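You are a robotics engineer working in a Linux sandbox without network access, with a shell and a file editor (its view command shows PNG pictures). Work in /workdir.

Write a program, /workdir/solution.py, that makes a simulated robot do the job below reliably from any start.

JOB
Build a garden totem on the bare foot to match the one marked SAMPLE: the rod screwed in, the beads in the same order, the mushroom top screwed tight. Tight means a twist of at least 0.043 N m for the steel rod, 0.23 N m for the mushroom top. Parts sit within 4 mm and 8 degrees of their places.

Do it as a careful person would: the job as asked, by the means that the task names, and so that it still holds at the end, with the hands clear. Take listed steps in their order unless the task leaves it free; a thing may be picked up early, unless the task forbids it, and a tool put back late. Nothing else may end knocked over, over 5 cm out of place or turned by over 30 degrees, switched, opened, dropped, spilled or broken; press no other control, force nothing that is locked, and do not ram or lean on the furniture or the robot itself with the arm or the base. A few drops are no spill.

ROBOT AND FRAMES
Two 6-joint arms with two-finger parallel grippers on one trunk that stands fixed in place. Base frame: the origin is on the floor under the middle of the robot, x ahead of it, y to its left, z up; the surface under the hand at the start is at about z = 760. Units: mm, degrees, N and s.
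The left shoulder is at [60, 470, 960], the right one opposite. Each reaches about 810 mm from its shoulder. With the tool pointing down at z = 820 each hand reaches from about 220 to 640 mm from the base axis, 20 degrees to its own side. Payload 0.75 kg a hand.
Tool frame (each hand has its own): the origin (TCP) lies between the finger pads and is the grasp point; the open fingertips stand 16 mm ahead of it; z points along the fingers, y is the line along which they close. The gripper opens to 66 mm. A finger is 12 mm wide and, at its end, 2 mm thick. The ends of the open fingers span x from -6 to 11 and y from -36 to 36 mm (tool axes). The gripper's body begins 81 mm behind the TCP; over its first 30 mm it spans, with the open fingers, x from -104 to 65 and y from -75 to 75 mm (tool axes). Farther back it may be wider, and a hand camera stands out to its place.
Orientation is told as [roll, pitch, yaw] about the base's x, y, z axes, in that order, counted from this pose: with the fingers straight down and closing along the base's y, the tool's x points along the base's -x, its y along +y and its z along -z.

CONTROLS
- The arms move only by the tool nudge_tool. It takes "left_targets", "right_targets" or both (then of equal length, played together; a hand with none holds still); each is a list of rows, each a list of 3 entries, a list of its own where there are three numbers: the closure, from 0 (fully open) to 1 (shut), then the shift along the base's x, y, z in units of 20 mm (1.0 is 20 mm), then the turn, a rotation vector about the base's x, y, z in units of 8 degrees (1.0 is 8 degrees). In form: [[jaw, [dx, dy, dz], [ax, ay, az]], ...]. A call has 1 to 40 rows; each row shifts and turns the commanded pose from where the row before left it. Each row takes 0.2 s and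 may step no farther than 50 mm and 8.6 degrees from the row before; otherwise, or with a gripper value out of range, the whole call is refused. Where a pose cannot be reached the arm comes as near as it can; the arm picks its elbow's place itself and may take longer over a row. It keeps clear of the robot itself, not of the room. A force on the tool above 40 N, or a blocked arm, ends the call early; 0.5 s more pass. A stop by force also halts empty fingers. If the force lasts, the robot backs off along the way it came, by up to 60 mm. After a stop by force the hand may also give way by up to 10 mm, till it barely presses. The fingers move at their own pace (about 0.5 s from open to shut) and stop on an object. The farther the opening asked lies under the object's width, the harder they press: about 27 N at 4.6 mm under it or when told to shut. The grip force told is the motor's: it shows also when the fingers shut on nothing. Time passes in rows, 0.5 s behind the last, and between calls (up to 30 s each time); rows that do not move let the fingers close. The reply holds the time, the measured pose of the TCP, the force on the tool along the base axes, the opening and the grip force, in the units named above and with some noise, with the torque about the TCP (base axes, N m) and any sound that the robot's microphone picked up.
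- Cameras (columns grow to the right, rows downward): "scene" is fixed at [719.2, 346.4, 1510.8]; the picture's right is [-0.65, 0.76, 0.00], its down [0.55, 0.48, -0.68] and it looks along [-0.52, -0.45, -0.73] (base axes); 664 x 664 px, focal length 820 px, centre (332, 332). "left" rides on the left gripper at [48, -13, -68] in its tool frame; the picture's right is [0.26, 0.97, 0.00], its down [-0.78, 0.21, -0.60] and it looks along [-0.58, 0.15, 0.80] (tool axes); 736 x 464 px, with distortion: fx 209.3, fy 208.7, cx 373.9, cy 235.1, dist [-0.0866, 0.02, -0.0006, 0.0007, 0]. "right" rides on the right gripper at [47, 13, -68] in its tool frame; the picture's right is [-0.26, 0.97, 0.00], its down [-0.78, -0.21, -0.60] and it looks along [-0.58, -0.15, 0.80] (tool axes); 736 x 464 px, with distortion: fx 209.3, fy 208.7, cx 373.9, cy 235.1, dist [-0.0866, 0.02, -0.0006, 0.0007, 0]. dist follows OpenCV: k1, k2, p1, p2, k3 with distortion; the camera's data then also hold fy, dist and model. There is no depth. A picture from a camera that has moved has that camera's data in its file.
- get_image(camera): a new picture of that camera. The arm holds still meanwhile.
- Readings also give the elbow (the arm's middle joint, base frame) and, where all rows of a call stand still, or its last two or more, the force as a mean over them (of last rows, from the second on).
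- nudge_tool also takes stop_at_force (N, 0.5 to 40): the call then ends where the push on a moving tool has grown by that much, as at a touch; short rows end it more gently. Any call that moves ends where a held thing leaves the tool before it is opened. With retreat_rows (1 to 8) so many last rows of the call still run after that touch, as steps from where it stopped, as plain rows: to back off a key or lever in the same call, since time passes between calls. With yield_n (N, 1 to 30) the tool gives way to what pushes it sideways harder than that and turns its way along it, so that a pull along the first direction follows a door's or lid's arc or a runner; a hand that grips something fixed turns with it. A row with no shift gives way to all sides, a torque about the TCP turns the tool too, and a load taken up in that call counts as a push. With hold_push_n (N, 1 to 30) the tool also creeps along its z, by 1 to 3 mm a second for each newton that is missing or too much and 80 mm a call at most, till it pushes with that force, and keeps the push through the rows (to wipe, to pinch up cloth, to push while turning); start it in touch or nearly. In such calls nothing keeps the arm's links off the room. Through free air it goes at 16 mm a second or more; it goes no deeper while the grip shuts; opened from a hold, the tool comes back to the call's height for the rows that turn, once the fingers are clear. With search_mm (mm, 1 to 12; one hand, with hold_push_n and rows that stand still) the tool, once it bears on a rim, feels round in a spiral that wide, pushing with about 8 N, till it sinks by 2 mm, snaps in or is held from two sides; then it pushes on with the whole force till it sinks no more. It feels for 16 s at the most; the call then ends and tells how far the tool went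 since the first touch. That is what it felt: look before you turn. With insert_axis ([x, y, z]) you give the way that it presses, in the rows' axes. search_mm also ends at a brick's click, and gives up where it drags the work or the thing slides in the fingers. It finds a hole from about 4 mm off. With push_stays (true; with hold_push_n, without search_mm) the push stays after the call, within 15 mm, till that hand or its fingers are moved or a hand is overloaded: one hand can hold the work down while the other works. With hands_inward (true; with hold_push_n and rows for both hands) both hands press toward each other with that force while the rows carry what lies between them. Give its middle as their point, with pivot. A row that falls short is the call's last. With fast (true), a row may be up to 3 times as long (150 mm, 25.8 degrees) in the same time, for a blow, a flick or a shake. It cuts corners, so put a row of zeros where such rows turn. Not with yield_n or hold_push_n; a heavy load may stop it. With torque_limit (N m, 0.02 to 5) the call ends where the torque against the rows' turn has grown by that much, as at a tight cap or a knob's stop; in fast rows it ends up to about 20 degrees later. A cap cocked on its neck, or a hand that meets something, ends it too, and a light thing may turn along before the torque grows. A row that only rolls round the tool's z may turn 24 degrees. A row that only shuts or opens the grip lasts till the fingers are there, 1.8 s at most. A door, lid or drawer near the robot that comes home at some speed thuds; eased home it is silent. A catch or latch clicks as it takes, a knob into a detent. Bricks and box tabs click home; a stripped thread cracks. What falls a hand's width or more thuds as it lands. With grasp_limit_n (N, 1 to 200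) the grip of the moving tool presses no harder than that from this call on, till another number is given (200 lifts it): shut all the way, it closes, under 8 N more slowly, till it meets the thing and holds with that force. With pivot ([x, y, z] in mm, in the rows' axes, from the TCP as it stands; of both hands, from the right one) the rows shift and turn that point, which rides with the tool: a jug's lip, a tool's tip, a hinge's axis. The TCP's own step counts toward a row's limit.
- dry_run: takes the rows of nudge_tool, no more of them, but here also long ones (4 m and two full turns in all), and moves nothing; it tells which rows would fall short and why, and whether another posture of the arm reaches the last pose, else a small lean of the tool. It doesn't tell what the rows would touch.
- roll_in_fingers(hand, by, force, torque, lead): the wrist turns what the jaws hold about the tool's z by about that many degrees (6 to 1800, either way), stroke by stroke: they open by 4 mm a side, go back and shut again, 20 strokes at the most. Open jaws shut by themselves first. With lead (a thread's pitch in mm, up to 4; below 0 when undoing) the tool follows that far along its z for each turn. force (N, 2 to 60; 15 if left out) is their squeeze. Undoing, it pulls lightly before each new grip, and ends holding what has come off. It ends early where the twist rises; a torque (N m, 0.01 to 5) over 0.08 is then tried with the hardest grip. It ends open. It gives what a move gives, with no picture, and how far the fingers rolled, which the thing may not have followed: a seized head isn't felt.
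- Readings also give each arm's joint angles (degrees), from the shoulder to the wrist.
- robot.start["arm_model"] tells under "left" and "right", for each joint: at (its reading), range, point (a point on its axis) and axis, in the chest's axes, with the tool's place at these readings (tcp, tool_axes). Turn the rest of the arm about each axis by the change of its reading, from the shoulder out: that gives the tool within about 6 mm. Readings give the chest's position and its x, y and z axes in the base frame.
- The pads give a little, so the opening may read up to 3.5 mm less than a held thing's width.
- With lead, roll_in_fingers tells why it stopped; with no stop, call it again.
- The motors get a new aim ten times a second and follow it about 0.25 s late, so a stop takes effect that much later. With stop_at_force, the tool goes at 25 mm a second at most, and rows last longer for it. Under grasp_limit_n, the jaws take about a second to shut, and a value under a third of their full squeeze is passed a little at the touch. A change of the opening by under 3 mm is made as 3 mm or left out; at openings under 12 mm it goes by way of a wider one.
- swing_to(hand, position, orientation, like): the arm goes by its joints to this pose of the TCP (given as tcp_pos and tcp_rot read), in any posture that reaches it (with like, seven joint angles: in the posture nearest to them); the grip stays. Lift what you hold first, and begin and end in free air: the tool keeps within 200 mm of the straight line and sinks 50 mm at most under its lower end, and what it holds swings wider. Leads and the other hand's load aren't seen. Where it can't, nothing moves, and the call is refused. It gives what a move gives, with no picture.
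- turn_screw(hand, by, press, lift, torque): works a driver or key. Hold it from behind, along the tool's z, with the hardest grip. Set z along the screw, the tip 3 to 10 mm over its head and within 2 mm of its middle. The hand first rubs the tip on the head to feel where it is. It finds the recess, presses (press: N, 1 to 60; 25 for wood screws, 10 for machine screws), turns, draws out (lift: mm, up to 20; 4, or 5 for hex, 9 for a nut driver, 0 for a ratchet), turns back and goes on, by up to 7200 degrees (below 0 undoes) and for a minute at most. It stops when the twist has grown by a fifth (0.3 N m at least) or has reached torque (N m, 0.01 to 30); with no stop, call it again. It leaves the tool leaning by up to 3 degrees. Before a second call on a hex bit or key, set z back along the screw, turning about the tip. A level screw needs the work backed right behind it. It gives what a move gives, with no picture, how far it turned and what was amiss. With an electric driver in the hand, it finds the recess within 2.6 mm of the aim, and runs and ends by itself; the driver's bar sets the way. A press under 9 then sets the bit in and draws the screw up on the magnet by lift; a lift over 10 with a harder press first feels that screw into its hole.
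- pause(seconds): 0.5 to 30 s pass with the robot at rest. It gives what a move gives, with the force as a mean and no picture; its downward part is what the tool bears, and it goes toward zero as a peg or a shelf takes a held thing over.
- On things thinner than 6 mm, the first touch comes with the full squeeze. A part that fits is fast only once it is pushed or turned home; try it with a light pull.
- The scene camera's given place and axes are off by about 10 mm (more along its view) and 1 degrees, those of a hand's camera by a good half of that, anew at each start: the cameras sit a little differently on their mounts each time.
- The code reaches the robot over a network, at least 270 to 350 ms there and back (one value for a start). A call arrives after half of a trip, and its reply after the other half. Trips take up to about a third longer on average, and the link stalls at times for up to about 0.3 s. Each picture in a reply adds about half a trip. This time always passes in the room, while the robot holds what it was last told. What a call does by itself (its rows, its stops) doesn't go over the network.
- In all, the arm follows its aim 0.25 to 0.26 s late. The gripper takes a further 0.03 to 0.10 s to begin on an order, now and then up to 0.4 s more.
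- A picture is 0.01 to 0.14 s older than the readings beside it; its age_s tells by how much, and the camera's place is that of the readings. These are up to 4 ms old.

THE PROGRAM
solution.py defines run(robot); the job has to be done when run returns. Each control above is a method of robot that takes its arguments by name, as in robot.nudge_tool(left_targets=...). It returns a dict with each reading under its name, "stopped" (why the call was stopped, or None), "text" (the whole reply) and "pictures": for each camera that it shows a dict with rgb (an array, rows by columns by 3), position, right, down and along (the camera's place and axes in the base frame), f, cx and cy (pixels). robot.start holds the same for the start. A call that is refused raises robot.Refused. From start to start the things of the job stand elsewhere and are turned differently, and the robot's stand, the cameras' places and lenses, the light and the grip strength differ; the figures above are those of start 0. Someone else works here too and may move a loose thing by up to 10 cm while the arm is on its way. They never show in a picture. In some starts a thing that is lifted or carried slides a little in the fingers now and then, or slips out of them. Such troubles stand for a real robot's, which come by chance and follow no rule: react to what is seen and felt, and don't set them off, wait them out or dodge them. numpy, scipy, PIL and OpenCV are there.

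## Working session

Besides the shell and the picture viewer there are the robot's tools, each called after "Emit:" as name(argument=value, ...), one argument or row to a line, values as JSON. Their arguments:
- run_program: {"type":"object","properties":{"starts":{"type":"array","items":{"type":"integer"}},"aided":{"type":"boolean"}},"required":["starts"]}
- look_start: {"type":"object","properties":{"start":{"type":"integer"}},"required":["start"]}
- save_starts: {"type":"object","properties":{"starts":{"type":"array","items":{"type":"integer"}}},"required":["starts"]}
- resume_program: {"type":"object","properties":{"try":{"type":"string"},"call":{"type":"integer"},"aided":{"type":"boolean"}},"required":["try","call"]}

Start 0 reads:
t: 0.0
left_tcp_pos: [318.0, 154.1, 1047.3]
left_tcp_rot: [0.7, 0.6, -0.2]
left_wrist_force: [0.2, 0.6, -0.1]
left_wrist_torque: [0.01, -0.04, 0.02]
left_grip_width: 66.0
left_grasp_force: 0.1
left_joint angles: [50.8, 10.0, 0.0, 79.5, 0.0, 91.4, 50.5]
left_elbow: [130.2, 384.1, 1245.0]
right_tcp_pos: [310.9, -168.1, 1109.8]
right_tcp_rot: [-0.7, 0.4, 0.2]
right_wrist_force: [-0.7, -0.9, 0.9]
right_wrist_torque: [-0.01, -0.04, -0.05]
right_grip_width: 66.0
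right_grasp_force: 0.0
right_joint angles: [50.3, 8.2, 0.0, 70.0, -0.1, 102.7, 50.1]
right_elbow: [125.0, -392.0, 1248.1]
chest position: [-0.1, 0.2, 960.0]
chest axes: [[1.0, -0.0002, 0.0], [0.0002, 1.0, 0.0], [0.0, 0.0, 1.0]]
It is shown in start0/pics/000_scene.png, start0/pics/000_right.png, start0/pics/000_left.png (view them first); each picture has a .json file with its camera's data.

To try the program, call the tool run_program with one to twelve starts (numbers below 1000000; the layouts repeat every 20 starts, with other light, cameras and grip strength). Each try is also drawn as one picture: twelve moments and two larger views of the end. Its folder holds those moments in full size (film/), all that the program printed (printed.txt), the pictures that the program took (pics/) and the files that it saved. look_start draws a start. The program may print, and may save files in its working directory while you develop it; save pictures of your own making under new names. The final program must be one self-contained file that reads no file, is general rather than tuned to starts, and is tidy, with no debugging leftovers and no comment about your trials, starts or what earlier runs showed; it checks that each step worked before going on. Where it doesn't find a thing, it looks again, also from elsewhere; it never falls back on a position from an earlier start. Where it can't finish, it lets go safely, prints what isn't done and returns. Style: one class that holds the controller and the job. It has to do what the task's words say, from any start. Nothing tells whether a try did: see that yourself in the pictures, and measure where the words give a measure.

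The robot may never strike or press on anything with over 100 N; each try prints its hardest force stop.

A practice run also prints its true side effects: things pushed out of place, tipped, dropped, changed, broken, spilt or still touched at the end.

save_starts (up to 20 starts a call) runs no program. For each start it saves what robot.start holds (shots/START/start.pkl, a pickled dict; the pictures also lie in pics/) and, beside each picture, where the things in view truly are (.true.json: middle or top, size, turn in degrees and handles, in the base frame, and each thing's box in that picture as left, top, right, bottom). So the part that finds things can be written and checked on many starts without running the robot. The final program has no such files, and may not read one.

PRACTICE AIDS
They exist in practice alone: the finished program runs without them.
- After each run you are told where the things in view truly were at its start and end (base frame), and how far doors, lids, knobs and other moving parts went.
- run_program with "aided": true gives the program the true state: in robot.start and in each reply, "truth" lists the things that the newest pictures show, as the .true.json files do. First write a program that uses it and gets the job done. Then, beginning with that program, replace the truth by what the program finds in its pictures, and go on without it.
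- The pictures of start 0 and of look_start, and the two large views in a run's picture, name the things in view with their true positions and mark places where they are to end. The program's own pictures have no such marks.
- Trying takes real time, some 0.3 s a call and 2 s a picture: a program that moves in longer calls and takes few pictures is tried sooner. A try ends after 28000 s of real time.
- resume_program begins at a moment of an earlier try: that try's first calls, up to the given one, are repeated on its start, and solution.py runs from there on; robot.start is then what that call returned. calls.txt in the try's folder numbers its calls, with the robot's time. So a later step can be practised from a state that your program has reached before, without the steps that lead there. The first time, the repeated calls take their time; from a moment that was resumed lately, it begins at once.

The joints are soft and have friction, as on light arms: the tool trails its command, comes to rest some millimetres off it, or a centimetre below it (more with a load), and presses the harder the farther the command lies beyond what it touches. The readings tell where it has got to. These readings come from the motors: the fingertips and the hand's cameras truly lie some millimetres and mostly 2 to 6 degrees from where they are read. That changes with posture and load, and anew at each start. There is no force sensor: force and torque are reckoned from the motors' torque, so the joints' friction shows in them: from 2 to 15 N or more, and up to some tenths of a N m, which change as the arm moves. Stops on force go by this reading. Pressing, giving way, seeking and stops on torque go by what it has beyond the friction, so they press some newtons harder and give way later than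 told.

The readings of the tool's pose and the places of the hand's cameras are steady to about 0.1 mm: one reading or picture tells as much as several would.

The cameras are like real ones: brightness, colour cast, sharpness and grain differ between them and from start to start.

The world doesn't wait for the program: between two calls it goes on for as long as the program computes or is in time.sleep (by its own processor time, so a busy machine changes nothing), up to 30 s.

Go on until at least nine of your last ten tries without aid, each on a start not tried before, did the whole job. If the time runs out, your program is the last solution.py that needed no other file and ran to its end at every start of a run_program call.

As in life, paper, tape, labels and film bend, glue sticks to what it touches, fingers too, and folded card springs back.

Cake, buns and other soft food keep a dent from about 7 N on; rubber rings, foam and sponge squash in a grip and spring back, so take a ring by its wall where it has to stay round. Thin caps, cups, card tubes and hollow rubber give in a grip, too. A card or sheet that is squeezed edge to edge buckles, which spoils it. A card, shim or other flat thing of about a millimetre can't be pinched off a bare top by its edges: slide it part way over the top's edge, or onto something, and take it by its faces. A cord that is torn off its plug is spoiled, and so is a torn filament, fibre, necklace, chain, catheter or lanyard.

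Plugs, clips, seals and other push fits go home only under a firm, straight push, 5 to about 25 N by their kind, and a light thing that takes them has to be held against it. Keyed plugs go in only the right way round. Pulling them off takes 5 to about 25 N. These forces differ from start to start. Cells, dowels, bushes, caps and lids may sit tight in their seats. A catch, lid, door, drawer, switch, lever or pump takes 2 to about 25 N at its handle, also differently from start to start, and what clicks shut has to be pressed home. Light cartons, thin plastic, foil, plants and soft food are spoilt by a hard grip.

```bash
cd /workdir; ls -laR . | head -50; cat start0/pics/*.json; nproc; free -g; python3 -c "import cv2, scipy, numpy; print(cv2.__version__, scipy.__version__, numpy.__version__)"
```

```text
.:
total 16
drwxr-xr-x  4 agent agent 4096 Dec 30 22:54 .
drwxr-xr-x 22 root  root  4096 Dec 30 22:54 ..
drwxr-xr-x  2 agent agent 4096 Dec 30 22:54 pics
drwxr-xr-x  3 agent agent 4096 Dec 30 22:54 start0

./pics:
total 8
drwxr-xr-x 2 agent agent 4096 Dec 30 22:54 .
drwxr-xr-x 4 agent agent 4096 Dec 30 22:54 ..

./start0:
total 12
drwxr-xr-x 3 agent agent 4096 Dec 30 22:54 .
drwxr-xr-x 4 agent agent 4096 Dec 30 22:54 ..
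drwxr-xr-x 2 agent agent 4096 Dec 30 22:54 pics

./start0/pics:
total 1536
drwxr-xr-x 2 agent agent   4096 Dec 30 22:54 .
drwxr-xr-x 3 agent agent   4096 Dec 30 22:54 ..
-rw-r--r-- 1 agent agent    272 Jan  1  1970 000_left.json
-rw-r--r-- 1 agent agent 517009 Jan  1  1970 000_left.png
-rw-r--r-- 1 agent agent    276 Jan  1  1970 000_right.json
-rw-r--r-- 1 agent agent 441544 Jan  1  1970 000_right.png
-rw-r--r-- 1 agent agent    195 Jan  1  1970 000_scene.json
-rw-r--r-- 1 agent agent 587899 Jan  1  1970 000_scene.png
{"position": [271.3, 140.3, 1115.4], "right": [-0.2522, 0.9675, 0.0162], "down": [0.7825, 0.1941, 0.5917], "along": [0.5692, 0.1619, -0.806], "f": 209.3, "cx": 373.9, "cy": 235.1, "fy": 208.7, "dist": [-0.0866, 0.02, -0.0006, 0.0007, 0], "model": "radial", "age_s": 0.021}{"position": [264.3, -155.3, 1178.1], "right": [0.2533, 0.9674, -0.0124], "down": [0.7811, -0.1969, 0.5925], "along": [0.5707, -0.1597, -0.8054], "f": 209.3, "cx": 373.9, "cy": 235.1, "fy": 208.7, "dist": [-0.0866, 0.02, -0.0006, 0.0007, 0], "model": "radial", "age_s": 0.049}{"position": [719.2, 346.4, 1510.8], "right": [-0.6538, 0.7567, 0.0], "down": [0.5535, 0.4782, -0.6819], "along": [-0.516, -0.4458, -0.7314], "f": 819.6, "cx": 332.0, "cy": 332.0, "age_s": 0.048}2
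               total        used        free      shared  buff/cache   available
Mem:               3           0           3           0           0           3
Swap:              0           0           0
4.12.0 1.16.1 2.3.5
```

View /workdir/start0/pics/000_scene.png

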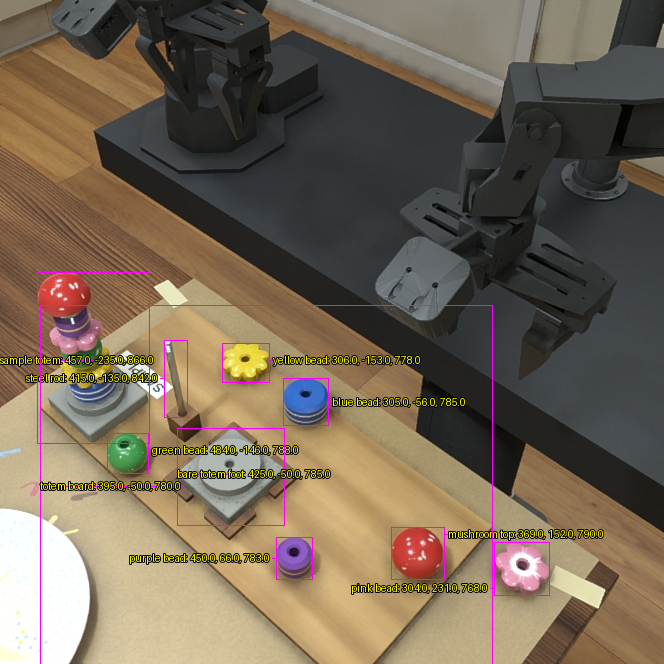

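View /workdir/start0/pics/000_right.png

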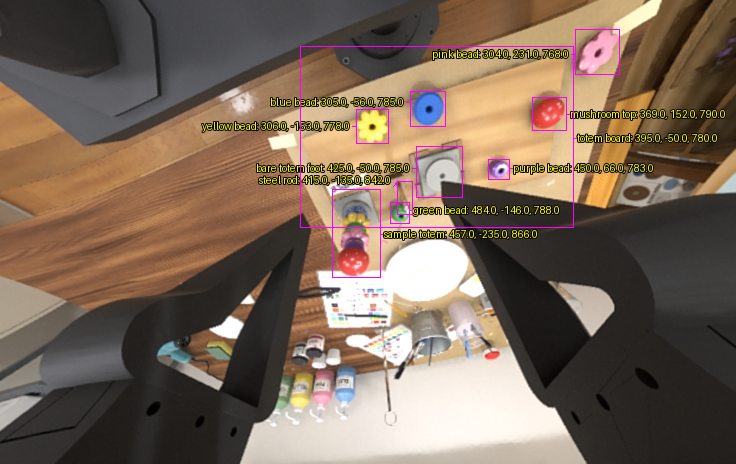

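View /workdir/start0/pics/000_left.png

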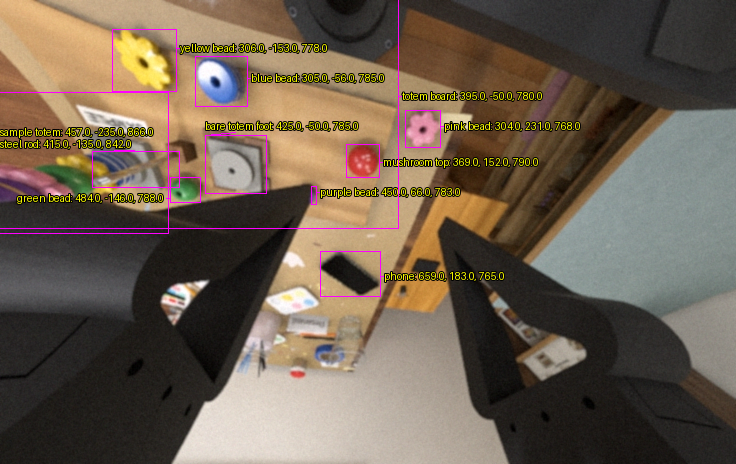

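Emit:
save_starts(
  starts=[0,1,2,3,4,5,6,7,8,9,10,11,12,13,14,15,16,17,18,19],
)

```text
shots/0: start.pkl, pics/000_scene.true.json, pics/000_right.true.json, pics/000_left.true.json
shots/1: start.pkl, pics/000_scene.true.json, pics/000_right.true.json, pics/000_left.true.json
shots/2: start.pkl, pics/000_scene.true.json, pics/000_right.true.json, pics/000_left.true.json
shots/3: start.pkl, pics/000_scene.true.json, pics/000_right.true.json, pics/000_left.true.json
shots/4: start.pkl, pics/000_scene.true.json, pics/000_right.true.json, pics/000_left.true.json
shots/5: start.pkl, pics/000_scene.true.json, pics/000_right.true.json, pics/000_left.true.json
shots/6: start.pkl, pics/000_scene.true.json, pics/000_right.true.json, pics/000_left.true.json
shots/7: start.pkl, pics/000_scene.true.json, pics/000_right.true.json, pics/000_left.true.json
shots/8: start.pkl, pics/000_scene.true.json, pics/000_right.true.json, pics/000_left.true.json
shots/9: start.pkl, pics/000_scene.true.json, pics/000_right.true.json, pics/000_left.true.json
shots/10: start.pkl, pics/000_scene.true.json, pics/000_right.true.json, pics/000_left.true.json
shots/11: start.pkl, pics/000_scene.true.json, pics/000_right.true.json, pics/000_left.true.json
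shots/12: start.pkl, pics/000_scene.true.json, pics/000_right.true.json, pics/000_left.true.json
shots/13: start.pkl, pics/000_scene.true.json, pics/000_right.true.json, pics/000_left.true.json
shots/14: start.pkl, pics/000_scene.true.json, pics/000_right.true.json, pics/000_left.true.json
shots/15: start.pkl, pics/000_scene.true.json, pics/000_right.true.json, pics/000_left.true.json
shots/16: start.pkl, pics/000_scene.true.json, pics/000_right.true.json, pics/000_left.true.json
shots/17: start.pkl, pics/000_scene.true.json, pics/000_right.true.json, pics/000_left.true.json
shots/18: start.pkl, pics/000_scene.true.json, pics/000_right.true.json, pics/000_left.true.json
shots/19: start.pkl, pics/000_scene.true.json, pics/000_right.true.json, pics/000_left.true.json
```

```bash
cd /workdir; ls -R shots/0; cat shots/0/pics/000_scene.true.json; echo; python3 -c "
import pickle
d=pickle.load(open('shots/0/start.pkl','rb'))
for k,v in d.items():
    if k=='pictures':
        for c,p in v.items():
            print(c,{a:(b if a!='rgb' else b.shape) for a,b in p.items()})
    else: print(k,':',v)
"
```

```text
shots/0:
pics
start.pkl

shots/0/pics:
000_left.json
000_left.png
000_left.true.json
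000_right.json
000_right.png
000_right.true.json
000_scene.json
000_scene.png
000_scene.true.json
{"time_s": 0.0, "things": [{"name": "blue bead", "centre": [305.0, -56.0, 785.0], "size": [50.0, 50.0, 30.0], "yaw": 60.0, "tilt": 0, "foot_top_z": [770.0, 800.0], "box": [283, 378, 328, 425]}, {"name": "yellow bead", "centre": [306.0, -153.0, 778.0], "size": [54.0, 54.0, 15.0], "yaw": -118.0, "tilt": 0, "foot_top_z": [770.0, 785.0], "box": [222, 343, 269, 382]}, {"name": "green bead", "centre": [484.0, -146.0, 788.0], "size": [42.0, 42.0, 36.0], "yaw": -23.0, "tilt": 0, "foot_top_z": [770.0, 806.0], "box": [107, 433, 148, 473]}, {"name": "pink bead", "centre": [304.0, 231.0, 768.0], "size": [50.0, 50.0, 15.0], "yaw": 177.0, "tilt": 0, "foot_top_z": [760.0, 775.0], "box": [494, 542, 549, 595]}, {"name": "purple bead", "centre": [450.0, 66.0, 783.0], "size": [34.0, 34.0, 26.0], "yaw": -89.0, "tilt": 0, "foot_top_z": [770.0, 796.0], "box": [276, 537, 312, 579]}, {"name": "steel rod", "centre": [415.0, -135.0, 842.0], "size": [8.0, 8.0, 144.0], "yaw": -90.0, "tilt": 0, "foot_top_z": [770.0, 914.0], "box": [164, 340, 187, 417]}, {"name": "mushroom top", "centre": [369.0, 152.0, 790.0], "size": [50.0, 50.0, 39.0], "yaw": -52.0, "tilt": 0, "foot_top_z": [770.0, 809.0], "box": [391, 527, 444, 579]}, {"name": "sample totem", "centre": [457.0, -235.0, 866.0], "size": [80.0, 80.0, 192.0], "yaw": -90.0, "tilt": 0, "foot_top_z": [770.0, 962.0], "box": [37, 272, 149, 443]}, {"name": "bare totem foot", "centre": [425.0, -50.0, 785.0], "size": [80.0, 80.0, 30.0], "yaw": -90.0, "tilt": 0, "foot_top_z": [770.0, 800.0], "box": [177, 428, 284, 525]}, {"name": "totem board", "centre": [395.0, -50.0, 780.0], "size": [470.0, 220.0, 40.0], "yaw": -90.0, "tilt": 0, "foot_top_z": [760.0, 800.0], "box":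 [40, 305, 492, 664]}, {"name": "phone", "centre": [659.0, 183.0, 765.0], "size": [153.0, 76.0, 10.0], "yaw": -126.0, "tilt": 0, "foot_top_z": [760.0, 770.0]}]}
stopped : None
text : t: 0.0
left_tcp_pos: [318.0, 154.1, 1047.3]
left_tcp_rot: [0.7, 0.6, -0.2]
left_wrist_force: [0.2, 0.6, -0.1]
left_wrist_torque: [0.01, -0.04, 0.02]
left_grip_width: 66.0
left_grasp_force: 0.1
left_joint angles: [50.8, 10.0, 0.0, 79.5, 0.0, 91.4, 50.5]
left_elbow: [130.2, 384.1, 1245.0]
right_tcp_pos: [310.9, -168.1, 1109.8]
right_tcp_rot: [-0.7, 0.4, 0.2]
right_wrist_force: [-0.7, -0.9, 0.9]
right_wrist_torque: [-0.01, -0.04, -0.05]
right_grip_width: 66.0
right_grasp_force: 0.0
right_joint angles: [50.3, 8.2, 0.0, 70.0, -0.1, 102.7, 50.1]
right_elbow: [125.0, -392.0, 1248.1]
chest position: [-0.1, 0.2, 960.0]
chest axes: [[1.0, -0.0002, 0.0], [0.0002, 1.0, 0.0], [0.0, 0.0, 1.0]]
t : 0.0
left_tcp_pos : [318.0, 154.1, 1047.3]
left_tcp_rot : [0.7, 0.6, -0.2]
left_wrist_force : [0.2, 0.6, -0.1]
left_wrist_torque : [0.01, -0.04, 0.02]
left_grip_width : 66.0
left_grasp_force : 0.1
left_joint angles : [50.8, 10.0, 0.0, 79.5, 0.0, 91.4, 50.5]
left_elbow : [130.2, 384.1, 1245.0]
right_tcp_pos : [310.9, -168.1, 1109.8]
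right_tcp_rot : [-0.7, 0.4, 0.2]
right_wrist_force : [-0.7, -0.9, 0.9]
right_wrist_torque : [-0.01, -0.04, -0.05]
right_grip_width : 66.0
right_grasp_force : 0.0
right_joint angles : [50.3, 8.2, 0.0, 70.0, -0.1, 102.7, 50.1]
right_elbow : [125.0, -392.0, 1248.1]
chest position : [-0.1, 0.2, 960.0]
chest axes : [[1.0, -0.0002, 0.0], [0.0002, 1.0, 0.0], [0.0, 0.0, 1.0]]
scene {'position': array([ 719.2,  346.4, 1510.8]), 'right': array([-0.6538,  0.7567,  0.    ]), 'down': array([ 0.5535,  0.4782, -0.6819]), 'along': array([-0.516 , -0.4458, -0.7314]), 'f': 819.6, 'cx': 332.0, 'cy': 332.0, 'age_s': 0.048, 'rgb': (664, 664, 3)}
right {'position': array([ 264.3, -155.3, 1178.1]), 'right': array([ 0.2533,  0.9674, -0.0124]), 'down': array([ 0.7811, -0.1969,  0.5925]), 'along': array([ 0.5707, -0.1597, -0.8054]), 'f': 209.3, 'cx': 373.9, 'cy': 235.1, 'fy': 208.7, 'dist': array([-0.0866,  0.02  , -0.0006,  0.0007,  0.    ]), 'model': 'radial', 'age_s': 0.049, 'rgb': (464, 736, 3)}
left {'position': array([ 271.3,  140.3, 1115.4]), 'right': array([-0.2522,  0.9675,  0.0162]), 'down': array([0.7825, 0.1941, 0.5917]), 'along': array([ 0.5692,  0.1619, -0.806 ]), 'f': 209.3, 'cx': 373.9, 'cy': 235.1, 'fy': 208.7, 'dist': array([-0.0866,  0.02  , -0.0006,  0.0007,  0.    ]), 'model': 'radial', 'age_s': 0.021, 'rgb': (464, 736, 3)}
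arm_model : {'left': {'at': [50.76, 10.04, 0.0, 79.53, 0.02, 91.36, 50.51], 'range': [[-175.0, 175.0], [-104.0, 70.0], [0.0, 0.0], [2.0, 178.0], [-175.0, 175.0], [-105.0, 126.0], [-175.0, 175.0]], 'point': [[60.0, 470.0, -48.1], [60.0, 470.0, 0.0], [60.0, 470.0, 0.0], [130.2, 384.1, 285.0], [256.7, 229.2, 286.5], [320.0, 151.7, 287.3], [318.9, 153.0, 182.5]], 'axis': [[0.0, 0.0, -1.0], [0.7745, 0.6326, 0.0], [0.0, 0.0, 0.0], [0.7745, 0.6326, 0.0], [-0.6326, 0.7744, -0.0075], [0.7745, 0.6326, -0.0004], [0.0105, -0.0123, 0.9999]], 'slides': [False, False, False, False, False, False, False], 'tcp': [317.9, 154.2, 87.5], 'tool_axes': [[-0.9999, 0.0035, 0.0098], [0.0036, 0.9999, 0.0123], [-0.0097, 0.0123, -0.9999]]}, 'right': {'at': [50.32, 8.24, 0.0, 69.96, -0.08, 102.66, 50.07], 'range': [[-175.0, 175.0], [-104.0, 70.0], [0.0, 0.0], [2.0, 178.0], [-175.0, 175.0], [-105.0, 126.0], [-175.0, 175.0]], 'point': [[60.0, -470.0, -48.0], [60.0, -470.0, 0.0], [60.0, -470.0, 0.0], [125.1, -391.5, 288.4], [250.1, -240.9, 329.3], [312.6, -165.5, 349.7], [311.7, -166.8, 245.0]], 'axis': [[0.0, 0.0, 1.0], [-0.7696, 0.6385, 0.0], [0.0, 0.0, 0.0], [-0.7696, 0.6385, 0.0], [0.625, 0.7534, 0.2045], [-0.7695, 0.6387, -0.0013], [-0.0086, -0.0124, -0.9999]], 'slides': [False, False, False, False, False, False, False], 'tcp': [310.9, -168.0, 150.0], 'tool_axes': [[-1.0, -0.0032, 0.0078], [-0.0033, 0.9999, -0.0124], [-0.0078, -0.0124, -0.9999]]}}
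```

Emit:
look_start(
  start=1,
)

```text
t: 0.0
left_tcp_pos: [361.3, 210.1, 1058.8]
left_tcp_rot: [0.6, 0.7, -0.1]
left_wrist_force: [-0.5, -1.1, 0.1]
left_wrist_torque: [-0.02, -0.02, 0.04]
left_grip_width: 66.0
left_grasp_force: 0.0
left_joint angles: [40.8, 8.1, 0.0, 80.0, 0.0, 92.8, 40.6]
left_elbow: [136.8, 403.9, 1248.8]
right_tcp_pos: [277.6, -78.1, 1051.4]
right_tcp_rot: [-0.7, 0.5, 0.3]
right_wrist_force: [0.7, 0.5, 0.3]
right_wrist_torque: [0.0, 0.02, 0.02]
right_grip_width: 66.0
right_grasp_force: 0.0
right_joint angles: [60.9, 18.6, 0.0, 66.4, 0.2, 95.8, 60.6]
right_elbow: [134.0, -337.0, 1225.1]
chest position: [-0.1, -0.1, 960.1]
chest axes: [[1.0, -0.0002, 0.0], [0.0002, 1.0, 0.0], [0.0, 0.0, 1.0]]
pictures: runs/002_start1/pics/000_scene.png, runs/002_start1/pics/000_right.png, runs/002_start1/pics/000_left.png
```

```bash
cd /workdir; python3 -c "
import json
for s in range(20):
    d=json.load(open(f'shots/{s}/pics/000_scene.true.json'))
    print('---',s)
    for t in d['things']:
        print('  ',t['name'],t['centre'],t['size'],t['yaw'],t['tilt'],t['foot_top_z'],t.get('box'), [k for k in t if k not in ('name','centre','size','yaw','tilt','foot_top_z','box')])
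"
python3 -c "
from PIL import Image
for g in range(5):
    im=Image.new('RGB',(1328,1328))
    for i in range(4):
        im.paste(Image.open(f'/workdir/shots/{g*4+i}/pics/000_scene.png'),((i%2)*664,(i//2)*664))
    im.save(f'/workdir/pics/m{g}.png')
"
```

```text
--- 0
   blue bead [305.0, -56.0, 785.0] [50.0, 50.0, 30.0] 60.0 0 [770.0, 800.0] [283, 378, 328, 425] []
   yellow bead [306.0, -153.0, 778.0] [54.0, 54.0, 15.0] -118.0 0 [770.0, 785.0] [222, 343, 269, 382] []
   green bead [484.0, -146.0, 788.0] [42.0, 42.0, 36.0] -23.0 0 [770.0, 806.0] [107, 433, 148, 473] []
   pink bead [304.0, 231.0, 768.0] [50.0, 50.0, 15.0] 177.0 0 [760.0, 775.0] [494, 542, 549, 595] []
   purple bead [450.0, 66.0, 783.0] [34.0, 34.0, 26.0] -89.0 0 [770.0, 796.0] [276, 537, 312, 579] []
   steel rod [415.0, -135.0, 842.0] [8.0, 8.0, 144.0] -90.0 0 [770.0, 914.0] [164, 340, 187, 417] []
   mushroom top [369.0, 152.0, 790.0] [50.0, 50.0, 39.0] -52.0 0 [770.0, 809.0] [391, 527, 444, 579] []
   sample totem [457.0, -235.0, 866.0] [80.0, 80.0, 192.0] -90.0 0 [770.0, 962.0] [37, 272, 149, 443] []
   bare totem foot [425.0, -50.0, 785.0] [80.0, 80.0, 30.0] -90.0 0 [770.0, 800.0] [177, 428, 284, 525] []
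   totem board [395.0, -50.0, 780.0] [470.0, 220.0, 40.0] -90.0 0 [760.0, 800.0] [40, 305, 492, 664] []
   phone [659.0, 183.0, 765.0] [153.0, 76.0, 10.0] -126.0 0 [760.0, 770.0] None []
--- 1
   blue bead [348.0, 12.0, 785.0] [50.0, 50.0, 30.0] 70.0 0 [770.0, 800.0] [232, 403, 267, 443] []
   yellow bead [464.0, 265.0, 778.0] [54.0, 54.0, 15.0] 45.0 0 [770.0, 785.0] [452, 437, 497, 473] []
   green bead [318.0, -141.0, 780.0] [42.0, 42.0, 36.0] 175.0 9 [758.0, 802.0] [111, 414, 146, 448] []
   pink bead [526.0, 380.0, 768.0] [50.0, 50.0, 15.0] -165.0 0 [760.0, 775.0] [561, 462, 607, 496] []
   purple bead [312.0, 212.0, 777.0] [34.0, 34.0, 26.0] 86.0 90 [753.0, 801.0] [378, 375, 405, 403] []
   steel rod [465.0, 15.0, 842.0] [8.0, 8.0, 144.0] -90.0 0 [770.0, 914.0] [265, 394, 276, 480] []
   mushroom top [383.0, 100.0, 790.0] [50.0, 50.0, 39.0] -101.0 0 [770.0, 809.0] [307, 409, 347, 445] []
   sample totem [507.0, -85.0, 866.0] [80.0, 80.0, 192.0] -90.0 0 [770.0, 962.0] [141, 391, 230, 579] []
   bare totem foot [475.0, 100.0, 785.0] [80.0, 80.0, 30.0] -90.0 0 [770.0, 800.0] [306, 451, 391, 518] []
   totem board [445.0, 100.0, 780.0] [470.0, 220.0, 40.0] -90.0 0 [760.0, 800.0] [135, 390, 563, 594] []
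--- 2
   blue bead [262.0, 85.0, 785.0] [50.0, 50.0, 30.0] 23.0 0 [770.0, 800.0] [273, 374, 324, 427] []
   yellow bead [254.0, 208.0, 778.0] [54.0, 54.0, 15.0] 34.0 0 [770.0, 785.0] [393, 377, 448, 426] []
   green bead [256.0, -92.0, 788.0] [42.0, 42.0, 36.0] -90.0 0 [770.0, 806.0] [104, 368, 147, 410] []
   pink bead [348.0, 326.0, 778.0] [50.0, 50.0, 15.0] 165.0 0 [770.0, 785.0] [520, 460, 575, 511] []
   purple bead [413.0, 9.0, 783.0] [34.0, 34.0, 26.0] -170.0 0 [770.0, 796.0] [184, 512, 224, 556] []
   steel rod [365.0, 15.0, 842.0] [8.0, 8.0, 144.0] -90.0 0 [770.0, 914.0] [195, 403, 220, 483] []
   mushroom top [453.0, 183.0, 790.0] [50.0, 50.0, 39.0] 75.0 0 [770.0, 809.0] [368, 550, 426, 609] []
   sample totem [407.0, -85.0, 866.0] [80.0, 80.0, 192.0] -90.0 0 [770.0, 962.0] [27, 395, 155, 572] []
   bare totem foot [375.0, 100.0, 785.0] [80.0, 80.0, 30.0] -90.0 0 [770.0, 800.0] [260, 461, 351, 545] []
   totem board [345.0, 100.0, 780.0] [470.0, 220.0, 40.0] -90.0 0 [760.0, 800.0] [40, 383, 570, 600] []
--- 3
   blue bead [265.0, -36.0, 780.0] [50.0, 50.0, 30.0] 18.0 16 [757.0, 803.0] [152, 370, 202, 413] []
   yellow bead [497.0, 324.0, 768.0] [54.0, 54.0, 15.0] -156.0 0 [760.0, 775.0] [551, 517, 619, 575] []
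   green bead [460.0, -55.0, 788.0] [42.0, 42.0, 36.0] 160.0 0 [770.0, 806.0] [120, 513, 170, 563] []
   pink bead [349.0, 273.0, 778.0] [50.0, 50.0, 15.0] -24.0 0 [770.0, 785.0] [460, 403, 512, 445] []
   purple bead [380.0, 132.0, 783.0] [34.0, 34.0, 26.0] -90.0 0 [770.0, 796.0] [332, 435, 368, 475] []
   steel rod [415.0, -35.0, 842.0] [8.0, 8.0, 144.0] -90.0 0 [770.0, 914.0] [145, 390, 174, 491] []
   mushroom top [379.0, 194.0, 790.0] [50.0, 50.0, 39.0] -93.0 0 [770.0, 809.0] [388, 419, 440, 467] []
   sample totem [457.0, -135.0, 866.0] [80.0, 80.0, 192.0] -90.0 0 [770.0, 962.0] [0, 383, 106, 600] []
   bare totem foot [425.0, 50.0, 785.0] [80.0, 80.0, 30.0] -90.0 0 [770.0, 800.0] [221, 460, 314, 545] []
   totem board [395.0, 50.0, 780.0] [470.0, 220.0, 40.0] -90.0 0 [760.0, 800.0] [0, 386, 543, 616] []
--- 4
   blue bead [380.0, -115.0, 785.0] [50.0, 50.0, 30.0] -90.0 0 [770.0, 800.0] [166, 338, 211, 383] []
   yellow bead [547.0, 184.0, 778.0] [54.0, 54.0, 15.0] -47.0 0 [770.0, 785.0] [334, 566, 388, 623] []
   green bead [317.0, 58.0, 780.0] [42.0, 42.0, 36.0] 138.0 14 [756.0, 804.0] [323, 355, 358, 390] []
   pink bead [384.0, 275.0, 768.0] [50.0, 50.0, 15.0] -115.0 0 [760.0, 775.0] [473, 471, 520, 518] []
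   purple bead [374.0, -44.0, 783.0] [34.0, 34.0, 26.0] 72.0 0 [770.0, 796.0] [228, 362, 258, 394] []
   steel rod [465.0, -85.0, 842.0] [8.0, 8.0, 144.0] -90.0 0 [770.0, 914.0] [146, 363, 175, 424] []
   mushroom top [396.0, 98.0, 790.0] [50.0, 50.0, 39.0] -19.0 0 [770.0, 809.0] [322, 413, 367, 456] []
   sample totem [507.0, -185.0, 866.0] [80.0, 80.0, 192.0] -90.0 0 [770.0, 962.0] [6, 323, 129, 471] []
   totem board [445.0, 0.0, 780.0] [470.0, 220.0, 40.0] -90.0 0 [760.0, 800.0] [23, 310, 475, 627] []
   bare totem foot [475.0, 0.0, 785.0] [80.0, 80.0, 30.0] -90.0 0 [770.0, 800.0] [186, 420, 283, 511] []
--- 5
   blue bead [314.0, -138.0, 780.0] [50.0, 50.0, 30.0] -167.0 15 [758.0, 802.0] [244, 291, 284, 327] []
   yellow bead [549.0, 191.0, 778.0] [54.0, 54.0, 15.0] -170.0 0 [770.0, 785.0] [293, 561, 352, 621] []
   green bead [420.0, -188.0, 788.0] [42.0, 42.0, 36.0] -76.0 0 [770.0, 806.0] [158, 310, 188, 343] []
   pink bead [417.0, 248.0, 774.0] [50.0, 50.0, 15.0] -22.0 19 [756.0, 791.0] [430, 512, 479, 566] []
   purple bead [346.0, 105.0, 783.0] [34.0, 34.0, 26.0] 134.0 0 [770.0, 796.0] [375, 401, 406, 434] []
   steel rod [465.0, -85.0, 842.0] [8.0, 8.0, 144.0] -90.0 0 [770.0, 914.0] [183, 303, 203, 382] []
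   mushroom top [365.0, -43.0, 790.0] [50.0, 50.0, 39.0] -147.0 0 [770.0, 809.0] [266, 340, 307, 377] []
   bare totem foot [475.0, 0.0, 785.0] [80.0, 80.0, 30.0] -90.0 0 [770.0, 800.0] [193, 394, 293, 479] []
   totem board [445.0, 0.0, 780.0] [470.0, 220.0, 40.0] -90.0 0 [760.0, 800.0] [66, 290, 489, 633] []
   sample totem [507.0, -185.0, 866.0] [80.0, 80.0, 192.0] -90.0 0 [770.0, 962.0] [67, 241, 168, 407] []
   phone [709.0, 233.0, 765.0] [153.0, 76.0, 10.0] -126.0 0 [760.0, 770.0] None []
--- 6
   blue bead [306.0, -317.0, 785.0] [50.0, 50.0, 30.0] -117.0 0 [770.0, 800.0] [151, 374, 177, 399] []
   yellow bead [308.0, 71.0, 768.0] [54.0, 54.0, 15.0] 58.0 0 [760.0, 775.0] [329, 396, 355, 421] []
   green bead [321.0, -419.0, 788.0] [42.0, 42.0, 36.0] 47.0 0 [770.0, 806.0] [105, 377, 126, 397] []
   pink bead [271.0, -199.0, 778.0] [50.0, 50.0, 15.0] -116.0 0 [770.0, 785.0] [210, 368, 234, 390] []
   purple bead [249.0, -8.0, 783.0] [34.0, 34.0, 26.0] 154.0 0 [770.0, 796.0] [301, 369, 317, 386] []
   steel rod [365.0, -285.0, 842.0] [8.0, 8.0, 144.0] -90.0 0 [770.0, 914.0] [150, 380, 171, 411] []
   mushroom top [378.0, -118.0, 790.0] [50.0, 50.0, 39.0] 85.0 0 [770.0, 809.0] [235, 413, 260, 437] []
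   sample totem [407.0, -385.0, 866.0] [80.0, 80.0, 192.0] -90.0 0 [770.0, 962.0] [69, 376, 144, 449] []
   bare totem foot [375.0, -200.0, 785.0] [80.0, 80.0, 30.0] -90.0 0 [770.0, 800.0] [185, 402, 233, 443] []
   totem board [345.0, -200.0, 780.0] [470.0, 220.0, 40.0] -90.0 0 [760.0, 800.0] [88, 358, 329, 474] []
--- 7
   blue bead [402.0, -65.0, 785.0] [50.0, 50.0, 30.0] -94.0 0 [770.0, 800.0] [265, 487, 313, 540] []
   yellow bead [555.0, 155.0, 778.0] [54.0, 54.0, 15.0] -90.0 0 [770.0, 785.0] [497, 447, 548, 493] []
   green bead [416.0, 46.0, 788.0] [42.0, 42.0, 36.0] -88.0 0 [770.0, 806.0] [348, 437, 385, 474] []
   pink bead [550.0, 341.0, 768.0] [50.0, 50.0, 15.0] 26.0 0 [760.0, 775.0] [573, 364, 617, 399] []
   purple bead [399.0, 156.0, 783.0] [34.0, 34.0, 26.0] -176.0 0 [770.0, 796.0] [400, 381, 428, 411] []
   steel rod [515.0, -35.0, 842.0] [8.0, 8.0, 144.0] -90.0 0 [770.0, 914.0] [385, 484, 399, 557] []
   mushroom top [475.0, 146.0, 790.0] [50.0, 50.0, 39.0] -84.0 0 [770.0, 809.0] [439, 410, 482, 450] []
   sample totem [557.0, -135.0, 866.0] [80.0, 80.0, 192.0] -90.0 0 [770.0, 962.0] [296, 549, 415, 664] []
   totem board [495.0, 50.0, 780.0] [470.0, 220.0, 40.0] -90.0 0 [760.0, 800.0] [195, 344, 615, 664] []
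   bare totem foot [525.0, 50.0, 785.0] [80.0, 80.0, 30.0] -90.0 0 [770.0, 800.0] [396, 467, 498, 564] []
--- 8
   blue bead [314.0, 73.0, 785.0] [50.0, 50.0, 30.0] -24.0 0 [770.0, 800.0] [356, 404, 410, 461] []
   yellow bead [424.0, 65.0, 778.0] [54.0, 54.0, 15.0] 66.0 0 [770.0, 785.0] [368, 508, 433, 569] []
   green bead [296.0, -96.0, 788.0] [42.0, 42.0, 36.0] 5.0 0 [770.0, 806.0] [179, 417, 224, 463] []
   pink bead [408.0, 145.0, 778.0] [50.0, 50.0, 15.0] 88.0 0 [770.0, 785.0] [455, 482, 515, 536] []
   purple bead [486.0, 134.0, 783.0] [34.0, 34.0, 26.0] 172.0 0 [770.0, 796.0] [478, 562, 523, 611] []
   steel rod [415.0, -135.0, 842.0] [8.0, 8.0, 144.0] -90.0 0 [770.0, 914.0] [134, 463, 167, 555] []
   mushroom top [293.0, -7.0, 790.0] [50.0, 50.0, 39.0] -123.0 0 [770.0, 809.0] [269, 399, 322, 448] []
   bare totem foot [425.0, -50.0, 785.0] [80.0, 80.0, 30.0] -90.0 0 [770.0, 800.0] [216, 508, 321, 612] []
   sample totem [457.0, -235.0, 866.0] [80.0, 80.0, 192.0] -90.0 0 [770.0, 962.0] [0, 480, 94, 664] []
   totem board [395.0, -50.0, 780.0] [470.0, 220.0, 40.0] -90.0 0 [760.0, 800.0] [0, 404, 565, 664] []
   phone [659.0, 183.0, 765.0] [153.0, 76.0, 10.0] -126.0 0 [760.0, 770.0] None []
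   painted plate [699.0, -118.0, 771.0] [224.0, 232.0, 21.0] -90.0 0 [760.0, 781.0] None []
--- 9
   blue bead [439.0, -23.0, 785.0] [50.0, 50.0, 30.0] -19.0 0 [770.0, 800.0] [334, 453, 393, 516] []
   yellow bead [375.0, 160.0, 775.0] [54.0, 54.0, 15.0] -100.0 19 [757.0, 792.0] [451, 335, 508, 376] []
   green bead [468.0, -123.0, 788.0] [42.0, 42.0, 36.0] 126.0 0 [770.0, 806.0] [256, 540, 293, 593] []
   pink bead [507.0, 176.0, 778.0] [50.0, 50.0, 15.0] -101.0 0 [770.0, 785.0] [558, 412, 614, 464] []
   purple bead [362.0, -134.0, 773.0] [34.0, 34.0, 26.0] 143.0 0 [760.0, 786.0] [190, 467, 231, 511] []
   steel rod [515.0, -35.0, 842.0] [8.0, 8.0, 144.0] -90.0 0 [770.0, 914.0] [399, 467, 416, 554] []
   mushroom top [439.0, 70.0, 790.0] [50.0, 50.0, 39.0] 1.0 0 [770.0, 809.0] [421, 406, 477, 458] []
   totem board [495.0, 50.0, 780.0] [470.0, 220.0, 40.0] -90.0 0 [760.0, 800.0] [172, 314, 664, 664] []
   bare totem foot [525.0, 50.0, 785.0] [80.0, 80.0, 30.0] -90.0 0 [770.0, 800.0] [426, 461, 559, 582] []
   sample totem [557.0, -135.0, 866.0] [80.0, 80.0, 192.0] -90.0 0 [770.0, 962.0] [258, 530, 391, 664] []
--- 10
   blue bead [306.0, -134.0, 785.0] [50.0, 50.0, 30.0] 2.0 0 [770.0, 800.0] [223, 327, 273, 376] []
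   yellow bead [425.0, 201.0, 773.0] [54.0, 54.0, 15.0] 107.0 16 [757.0, 789.0] [425, 582, 494, 654] []
   green bead [470.0, -150.0, 788.0] [42.0, 42.0, 36.0] -137.0 0 [770.0, 806.0] [91, 408, 138, 453] []
   pink bead [267.0, 134.0, 773.0] [50.0, 50.0, 15.0] 167.0 16 [757.0, 788.0] [461, 440, 518, 482] []
   purple bead [416.0, 123.0, 783.0] [34.0, 34.0, 26.0] -10.0 0 [770.0, 796.0] [365, 526, 407, 574] []
   steel rod [415.0, -135.0, 842.0] [8.0, 8.0, 144.0] -90.0 0 [770.0, 914.0] [150, 299, 173, 400] []
   mushroom top [298.0, -27.0, 790.0] [50.0, 50.0, 39.0] -89.0 0 [770.0, 809.0] [308, 366, 359, 412] []
   sample totem [457.0, -235.0, 866.0] [80.0, 80.0, 192.0] -90.0 0 [770.0, 962.0] [6, 229, 127, 436] []
   bare totem foot [425.0, -50.0, 785.0] [80.0, 80.0, 30.0] -90.0 0 [770.0, 800.0] [165, 412, 287, 511] []
   totem board [395.0, -50.0, 780.0] [470.0, 220.0, 40.0] -90.0 0 [760.0, 800.0] [1, 298, 528, 664] []
   phone [659.0, 183.0, 765.0] [153.0, 76.0, 10.0] -126.0 0 [760.0, 770.0] None []
--- 11
   blue bead [376.0, -123.0, 783.0] [50.0, 50.0, 30.0] 149.0 25 [755.0, 810.0] [167, 415, 215, 457] []
   yellow bead [515.0, 275.0, 768.0] [54.0, 54.0, 15.0] 118.0 0 [760.0, 775.0] [547, 460, 602, 508] []
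   green bead [408.0, -205.0, 788.0] [42.0, 42.0, 36.0] -89.0 0 [770.0, 806.0] [94, 448, 135, 476] []
   pink bead [436.0, 148.0, 778.0] [50.0, 50.0, 15.0] 105.0 0 [770.0, 785.0] [417, 420, 462, 462] []
   purple bead [439.0, 23.0, 783.0] [34.0, 34.0, 26.0] 107.0 0 [770.0, 796.0] [314, 440, 346, 476] []
   steel rod [515.0, -85.0, 842.0] [8.0, 8.0, 144.0] -90.0 0 [770.0, 914.0] [222, 450, 242, 531] []
   mushroom top [540.0, 128.0, 790.0] [50.0, 50.0, 39.0] -49.0 0 [770.0, 809.0] [428, 491, 479, 540] []
   totem board [495.0, 0.0, 780.0] [470.0, 220.0, 40.0] -90.0 0 [760.0, 800.0] [85, 400, 575, 664] []
   bare totem foot [525.0, 0.0, 785.0] [80.0, 80.0, 30.0] -90.0 0 [770.0, 800.0] [280, 489, 373, 577] []
   sample totem [557.0, -185.0, 866.0] [80.0, 80.0, 192.0] -90.0 0 [770.0, 962.0] [69, 463, 185, 648] []
--- 12
   blue bead [323.0, 215.0, 782.0] [50.0, 50.0, 30.0] 130.0 21 [755.0, 808.0] [392, 382, 436, 423] []
   yellow bead [344.0, 96.0, 778.0] [54.0, 54.0, 15.0] 158.0 0 [770.0, 785.0] [315, 345, 355, 380] []
   green bead [351.0, -105.0, 788.0] [42.0, 42.0, 36.0] -94.0 0 [770.0, 806.0] [220, 272, 249, 300] []
   pink bead [558.0, 347.0, 774.0] [50.0, 50.0, 15.0] -3.0 19 [757.0, 791.0] [334, 586, 384, 642] []
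   purple bead [430.0, -81.0, 783.0] [34.0, 34.0, 26.0] -153.0 0 [770.0, 796.0] [188, 312, 213, 338] []
   steel rod [465.0, 15.0, 842.0] [8.0, 8.0, 144.0] -90.0 0 [770.0, 914.0] [207, 303, 227, 371] []
   mushroom top [518.0, 209.0, 790.0] [50.0, 50.0, 39.0] 74.0 0 [770.0, 809.0] [273, 472, 318, 516] []
   sample totem [507.0, -85.0, 866.0] [80.0, 80.0, 192.0] -90.0 0 [770.0, 962.0] [104, 244, 196, 391] []
   totem board [445.0, 100.0, 780.0] [470.0, 220.0, 40.0] -90.0 0 [760.0, 800.0] [106, 288, 483, 597] []
   bare totem foot [475.0, 100.0, 785.0] [80.0, 80.0, 30.0] -90.0 0 [770.0, 800.0] [217, 382, 307, 462] []
--- 13
   blue bead [520.0, -38.0, 785.0] [50.0, 50.0, 30.0] 10.0 0 [770.0, 800.0] [384, 442, 434, 494] []
   yellow bead [451.0, 125.0, 768.0] [54.0, 54.0, 15.0] 1.0 0 [760.0, 775.0] [495, 377, 543, 418] []
   green bead [511.0, -130.0, 788.0] [42.0, 42.0, 36.0] 46.0 0 [770.0, 806.0] [301, 458, 342, 499] []
   pink bead [417.0, -93.0, 776.0] [50.0, 50.0, 15.0] 42.0 24 [758.0, 793.0] [310, 393, 353, 429] []
   purple bead [584.0, -288.0, 773.0] [34.0, 34.0, 26.0] 37.0 0 [760.0, 786.0] [160, 568, 199, 612] []
   steel rod [672.0, -155.0, 842.0] [8.0, 8.0, 144.0] -45.0 0 [770.0, 914.0] [339, 557, 351, 632] []
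   mushroom top [346.0, 50.0, 780.0] [50.0, 50.0, 39.0] -104.0 0 [760.0, 799.0] [407, 322, 448, 359] []
   bare totem foot [619.0, -88.0, 785.0] [80.0, 80.0, 30.0] -45.0 0 [770.0, 800.0] [339, 513, 449, 623] []
   totem board [598.0, -109.0, 780.0] [470.0, 220.0, 40.0] -45.0 0 [760.0, 800.0] [162, 363, 550, 664] []
   phone [619.0, 242.0, 765.0] [153.0, 76.0, 10.0] -81.0 0 [760.0, 770.0] [613, 466, 664, 549] []
--- 14
   blue bead [372.0, -32.0, 781.0] [50.0, 50.0, 30.0] 61.0 20 [756.0, 807.0] [261, 365, 307, 407] []
   yellow bead [373.0, 318.0, 768.0] [54.0, 54.0, 15.0] -120.0 0 [760.0, 775.0] [517, 545, 576, 600] []
   green bead [463.0, -209.0, 778.0] [42.0, 42.0, 36.0] 92.0 0 [760.0, 796.0] [107, 341, 143, 376] []
   pink bead [437.0, 138.0, 778.0] [50.0, 50.0, 15.0] -8.0 0 [770.0, 785.0] [338, 482, 387, 530] []
   purple bead [404.0, -162.0, 783.0] [34.0, 34.0, 26.0] 52.0 0 [770.0, 796.0] [173, 332, 203, 363] []
   steel rod [515.0, -35.0, 842.0] [8.0, 8.0, 144.0] -90.0 0 [770.0, 914.0] [171, 374, 193, 453] []
   mushroom top [530.0, 200.0, 790.0] [50.0, 50.0, 39.0] 168.0 0 [770.0, 809.0] [324, 574, 378, 630] []
   totem board [495.0, 50.0, 780.0] [470.0, 220.0, 40.0] -90.0 0 [760.0, 800.0] [40, 348, 510, 664] []
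   bare totem foot [525.0, 50.0, 785.0] [80.0, 80.0, 30.0] -90.0 0 [770.0, 800.0] [185, 464, 295, 565] []
   sample totem [557.0, -135.0, 866.0] [80.0, 80.0, 192.0] -90.0 0 [770.0, 962.0] [40, 307, 153, 482] []
--- 15
   blue bead [270.0, -115.0, 781.0] [50.0, 50.0, 30.0] 17.0 19 [757.0, 805.0] [124, 389, 178, 434] []
   yellow bead [418.0, 150.0, 778.0] [54.0, 54.0, 15.0] 135.0 0 [770.0, 785.0] [406, 489, 472, 546] []
   green bead [477.0, -33.0, 788.0] [42.0, 42.0, 36.0] -153.0 0 [770.0, 806.0] [189, 543, 243, 598] []
   pink bead [465.0, 260.0, 778.0] [50.0, 50.0, 15.0] 30.0 0 [770.0, 785.0] [549, 529, 615, 583] []
   purple bead [498.0, 128.0, 783.0] [34.0, 34.0, 26.0] 85.0 0 [770.0, 796.0] [401, 564, 446, 615] []
   steel rod [415.0, -35.0, 842.0] [8.0, 8.0, 144.0] -90.0 0 [770.0, 914.0] [200, 393, 224, 506] []
   mushroom top [309.0, 10.0, 790.0] [50.0, 50.0, 39.0] -51.0 0 [770.0, 809.0] [250, 403, 304, 451] []
   sample totem [457.0, -135.0, 866.0] [80.0, 80.0, 192.0] -90.0 0 [770.0, 962.0] [16, 375, 151, 610] []
   bare totem foot [425.0, 50.0, 785.0] [80.0, 80.0, 30.0] -90.0 0 [770.0, 800.0] [272, 481, 371, 569] []
   totem board [395.0, 50.0, 780.0] [470.0, 220.0, 40.0] -90.0 0 [760.0, 800.0] [20, 418, 624, 627] []
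   phone [659.0, 283.0, 765.0] [153.0, 76.0, 10.0] -126.0 0 [760.0, 770.0] None []
   painted plate [699.0, -18.0, 771.0] [224.0, 232.0, 21.0] -90.0 0 [760.0, 781.0] None []
--- 16
   blue bead [392.0, -211.0, 775.0] [50.0, 50.0, 30.0] 66.0 0 [760.0, 790.0] [136, 347, 187, 394] []
   yellow bead [591.0, -32.0, 778.0] [54.0, 54.0, 15.0] -83.0 0 [770.0, 785.0] [164, 539, 232, 600] []
   green bead [401.0, -43.0, 788.0] [42.0, 42.0, 36.0] -156.0 0 [770.0, 806.0] [275, 391, 319, 435] []
   pink bead [432.0, 75.0, 778.0] [50.0, 50.0, 15.0] 106.0 0 [770.0, 785.0] [368, 458, 426, 506] []
   purple bead [353.0, 85.0, 773.0] [34.0, 34.0, 26.0] 170.0 0 [760.0, 786.0] [420, 414, 457, 452] []
   steel rod [515.0, -35.0, 842.0] [8.0, 8.0, 144.0] -90.0 0 [770.0, 914.0] [226, 382, 247, 490] []
   mushroom top [542.0, 201.0, 790.0] [50.0, 50.0, 39.0] 13.0 0 [770.0, 809.0] [461, 589, 530, 656] []
   totem board [495.0, 50.0, 780.0] [470.0, 220.0, 40.0] -90.0 0 [760.0, 800.0] [44, 378, 644, 664] []
   bare totem foot [525.0, 50.0, 785.0] [80.0, 80.0, 30.0] -90.0 0 [770.0, 800.0] [260, 491, 388, 603] []
   sample totem [557.0, -135.0, 866.0] [80.0, 80.0, 192.0] -90.0 0 [770.0, 962.0] [53, 323, 185, 550] []
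--- 17
   blue bead [380.0, -9.0, 785.0] [50.0, 50.0, 30.0] -142.0 0 [770.0, 800.0] [218, 370, 267, 421] []
   yellow bead [562.0, 151.0, 776.0] [54.0, 54.0, 15.0] -70.0 22 [756.0, 796.0] [353, 545, 413, 608] []
   green bead [370.0, -108.0, 788.0] [42.0, 42.0, 36.0] -104.0 0 [770.0, 806.0] [132, 357, 173, 396] []
   pink bead [340.0, 303.0, 773.0] [50.0, 50.0, 15.0] 85.0 15 [758.0, 788.0] [514, 379, 562, 424] []
   purple bead [366.0, 98.0, 783.0] [34.0, 34.0, 26.0] 127.0 0 [770.0, 796.0] [329, 378, 362, 414] []
   steel rod [465.0, -35.0, 842.0] [8.0, 8.0, 144.0] -90.0 0 [770.0, 914.0] [184, 375, 205, 456] []
   mushroom top [436.0, 251.0, 790.0] [50.0, 50.0, 39.0] -152.0 0 [770.0, 809.0] [467, 438, 520, 487] []
   sample totem [507.0, -135.0, 866.0] [80.0, 80.0, 192.0] -90.0 0 [770.0, 962.0] [21, 355, 142, 534] []
   bare totem foot [475.0, 50.0, 785.0] [80.0, 80.0, 30.0] -90.0 0 [770.0, 800.0] [238, 440, 331, 524] []
   totem board [445.0, 50.0, 780.0] [470.0, 220.0, 40.0] -90.0 0 [760.0, 800.0] [26, 357, 530, 592] []
--- 18
   blue bead [295.0, -80.0, 785.0] [50.0, 50.0, 30.0] 80.0 0 [770.0, 800.0] [220, 384, 268, 432] []
   yellow bead [365.0, 55.0, 778.0] [54.0, 54.0, 15.0] 179.0 0 [770.0, 785.0] [349, 359, 398, 398] []
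   green bead [474.0, -141.0, 788.0] [42.0, 42.0, 36.0] 84.0 0 [770.0, 806.0] [310, 511, 356, 559] []
   pink bead [349.0, 211.0, 768.0] [50.0, 50.0, 15.0] -41.0 0 [760.0, 775.0] [419, 301, 460, 331] []
   purple bead [264.0, 96.0, 773.0] [34.0, 34.0, 26.0] 149.0 0 [760.0, 786.0] [316, 313, 344, 342] []
   steel rod [415.0, -135.0, 842.0] [8.0, 8.0, 144.0] -90.0 0 [770.0, 914.0] [281, 398, 294, 492] []
   mushroom top [566.0, 131.0, 781.0] [50.0, 50.0, 39.0] -69.0 131 [742.0, 820.0] [543, 400, 591, 448] []
   sample totem [457.0, -235.0, 866.0] [80.0, 80.0, 192.0] -90.0 0 [770.0, 962.0] [179, 442, 311, 664] []
   bare totem foot [425.0, -50.0, 785.0] [80.0, 80.0, 30.0] -90.0 0 [770.0, 800.0] [301, 412, 410, 504] []
   totem board [395.0, -50.0, 780.0] [470.0, 220.0, 40.0] -90.0 0 [760.0, 800.0] [80, 304, 537, 664] []
   phone [659.0, 183.0, 765.0] [153.0, 76.0, 10.0] -126.0 0 [760.0, 770.0] [587, 419, 664, 491] []
--- 19
   blue bead [614.0, -295.0, 782.0] [50.0, 50.0, 30.0] -63.0 25 [755.0, 809.0] [118, 377, 159, 414] []
   yellow bead [544.0, -25.0, 778.0] [54.0, 54.0, 15.0] -71.0 0 [770.0, 785.0] [307, 444, 349, 486] []
   green bead [528.0, -163.0, 788.0] [42.0, 42.0, 36.0] -105.0 0 [770.0, 806.0] [237, 382, 268, 413] []
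   pink bead [333.0, 26.0, 768.0] [50.0, 50.0, 15.0] -122.0 0 [760.0, 775.0] [425, 357, 463, 391] []
   purple bead [443.0, -141.0, 773.0] [34.0, 34.0, 26.0] -92.0 0 [760.0, 786.0] [292, 354, 316, 381] []
   steel rod [672.0, -156.0, 842.0] [8.0, 8.0, 144.0] -45.0 0 [770.0, 914.0] [161, 437, 187, 483] []
   mushroom top [480.0, 77.0, 790.0] [50.0, 50.0, 39.0] 172.0 0 [770.0, 809.0] [403, 447, 443, 487] []
   totem board [598.0, -110.0, 780.0] [470.0, 220.0, 40.0] -45.0 0 [760.0, 800.0] [64, 367, 448, 581] []
   bare totem foot [619.0, -88.0, 785.0] [80.0, 80.0, 30.0] -45.0 0 [770.0, 800.0] [220, 447, 289, 519] []
   phone [619.0, 242.0, 765.0] [153.0, 76.0, 10.0] -81.0 0 [760.0, 770.0] [409, 590, 556, 664] []
   sample totem [772.0, -197.0, 866.0] [80.0, 80.0, 192.0] -45.0 0 [770.0, 962.0] [34, 455, 140, 571] []
```

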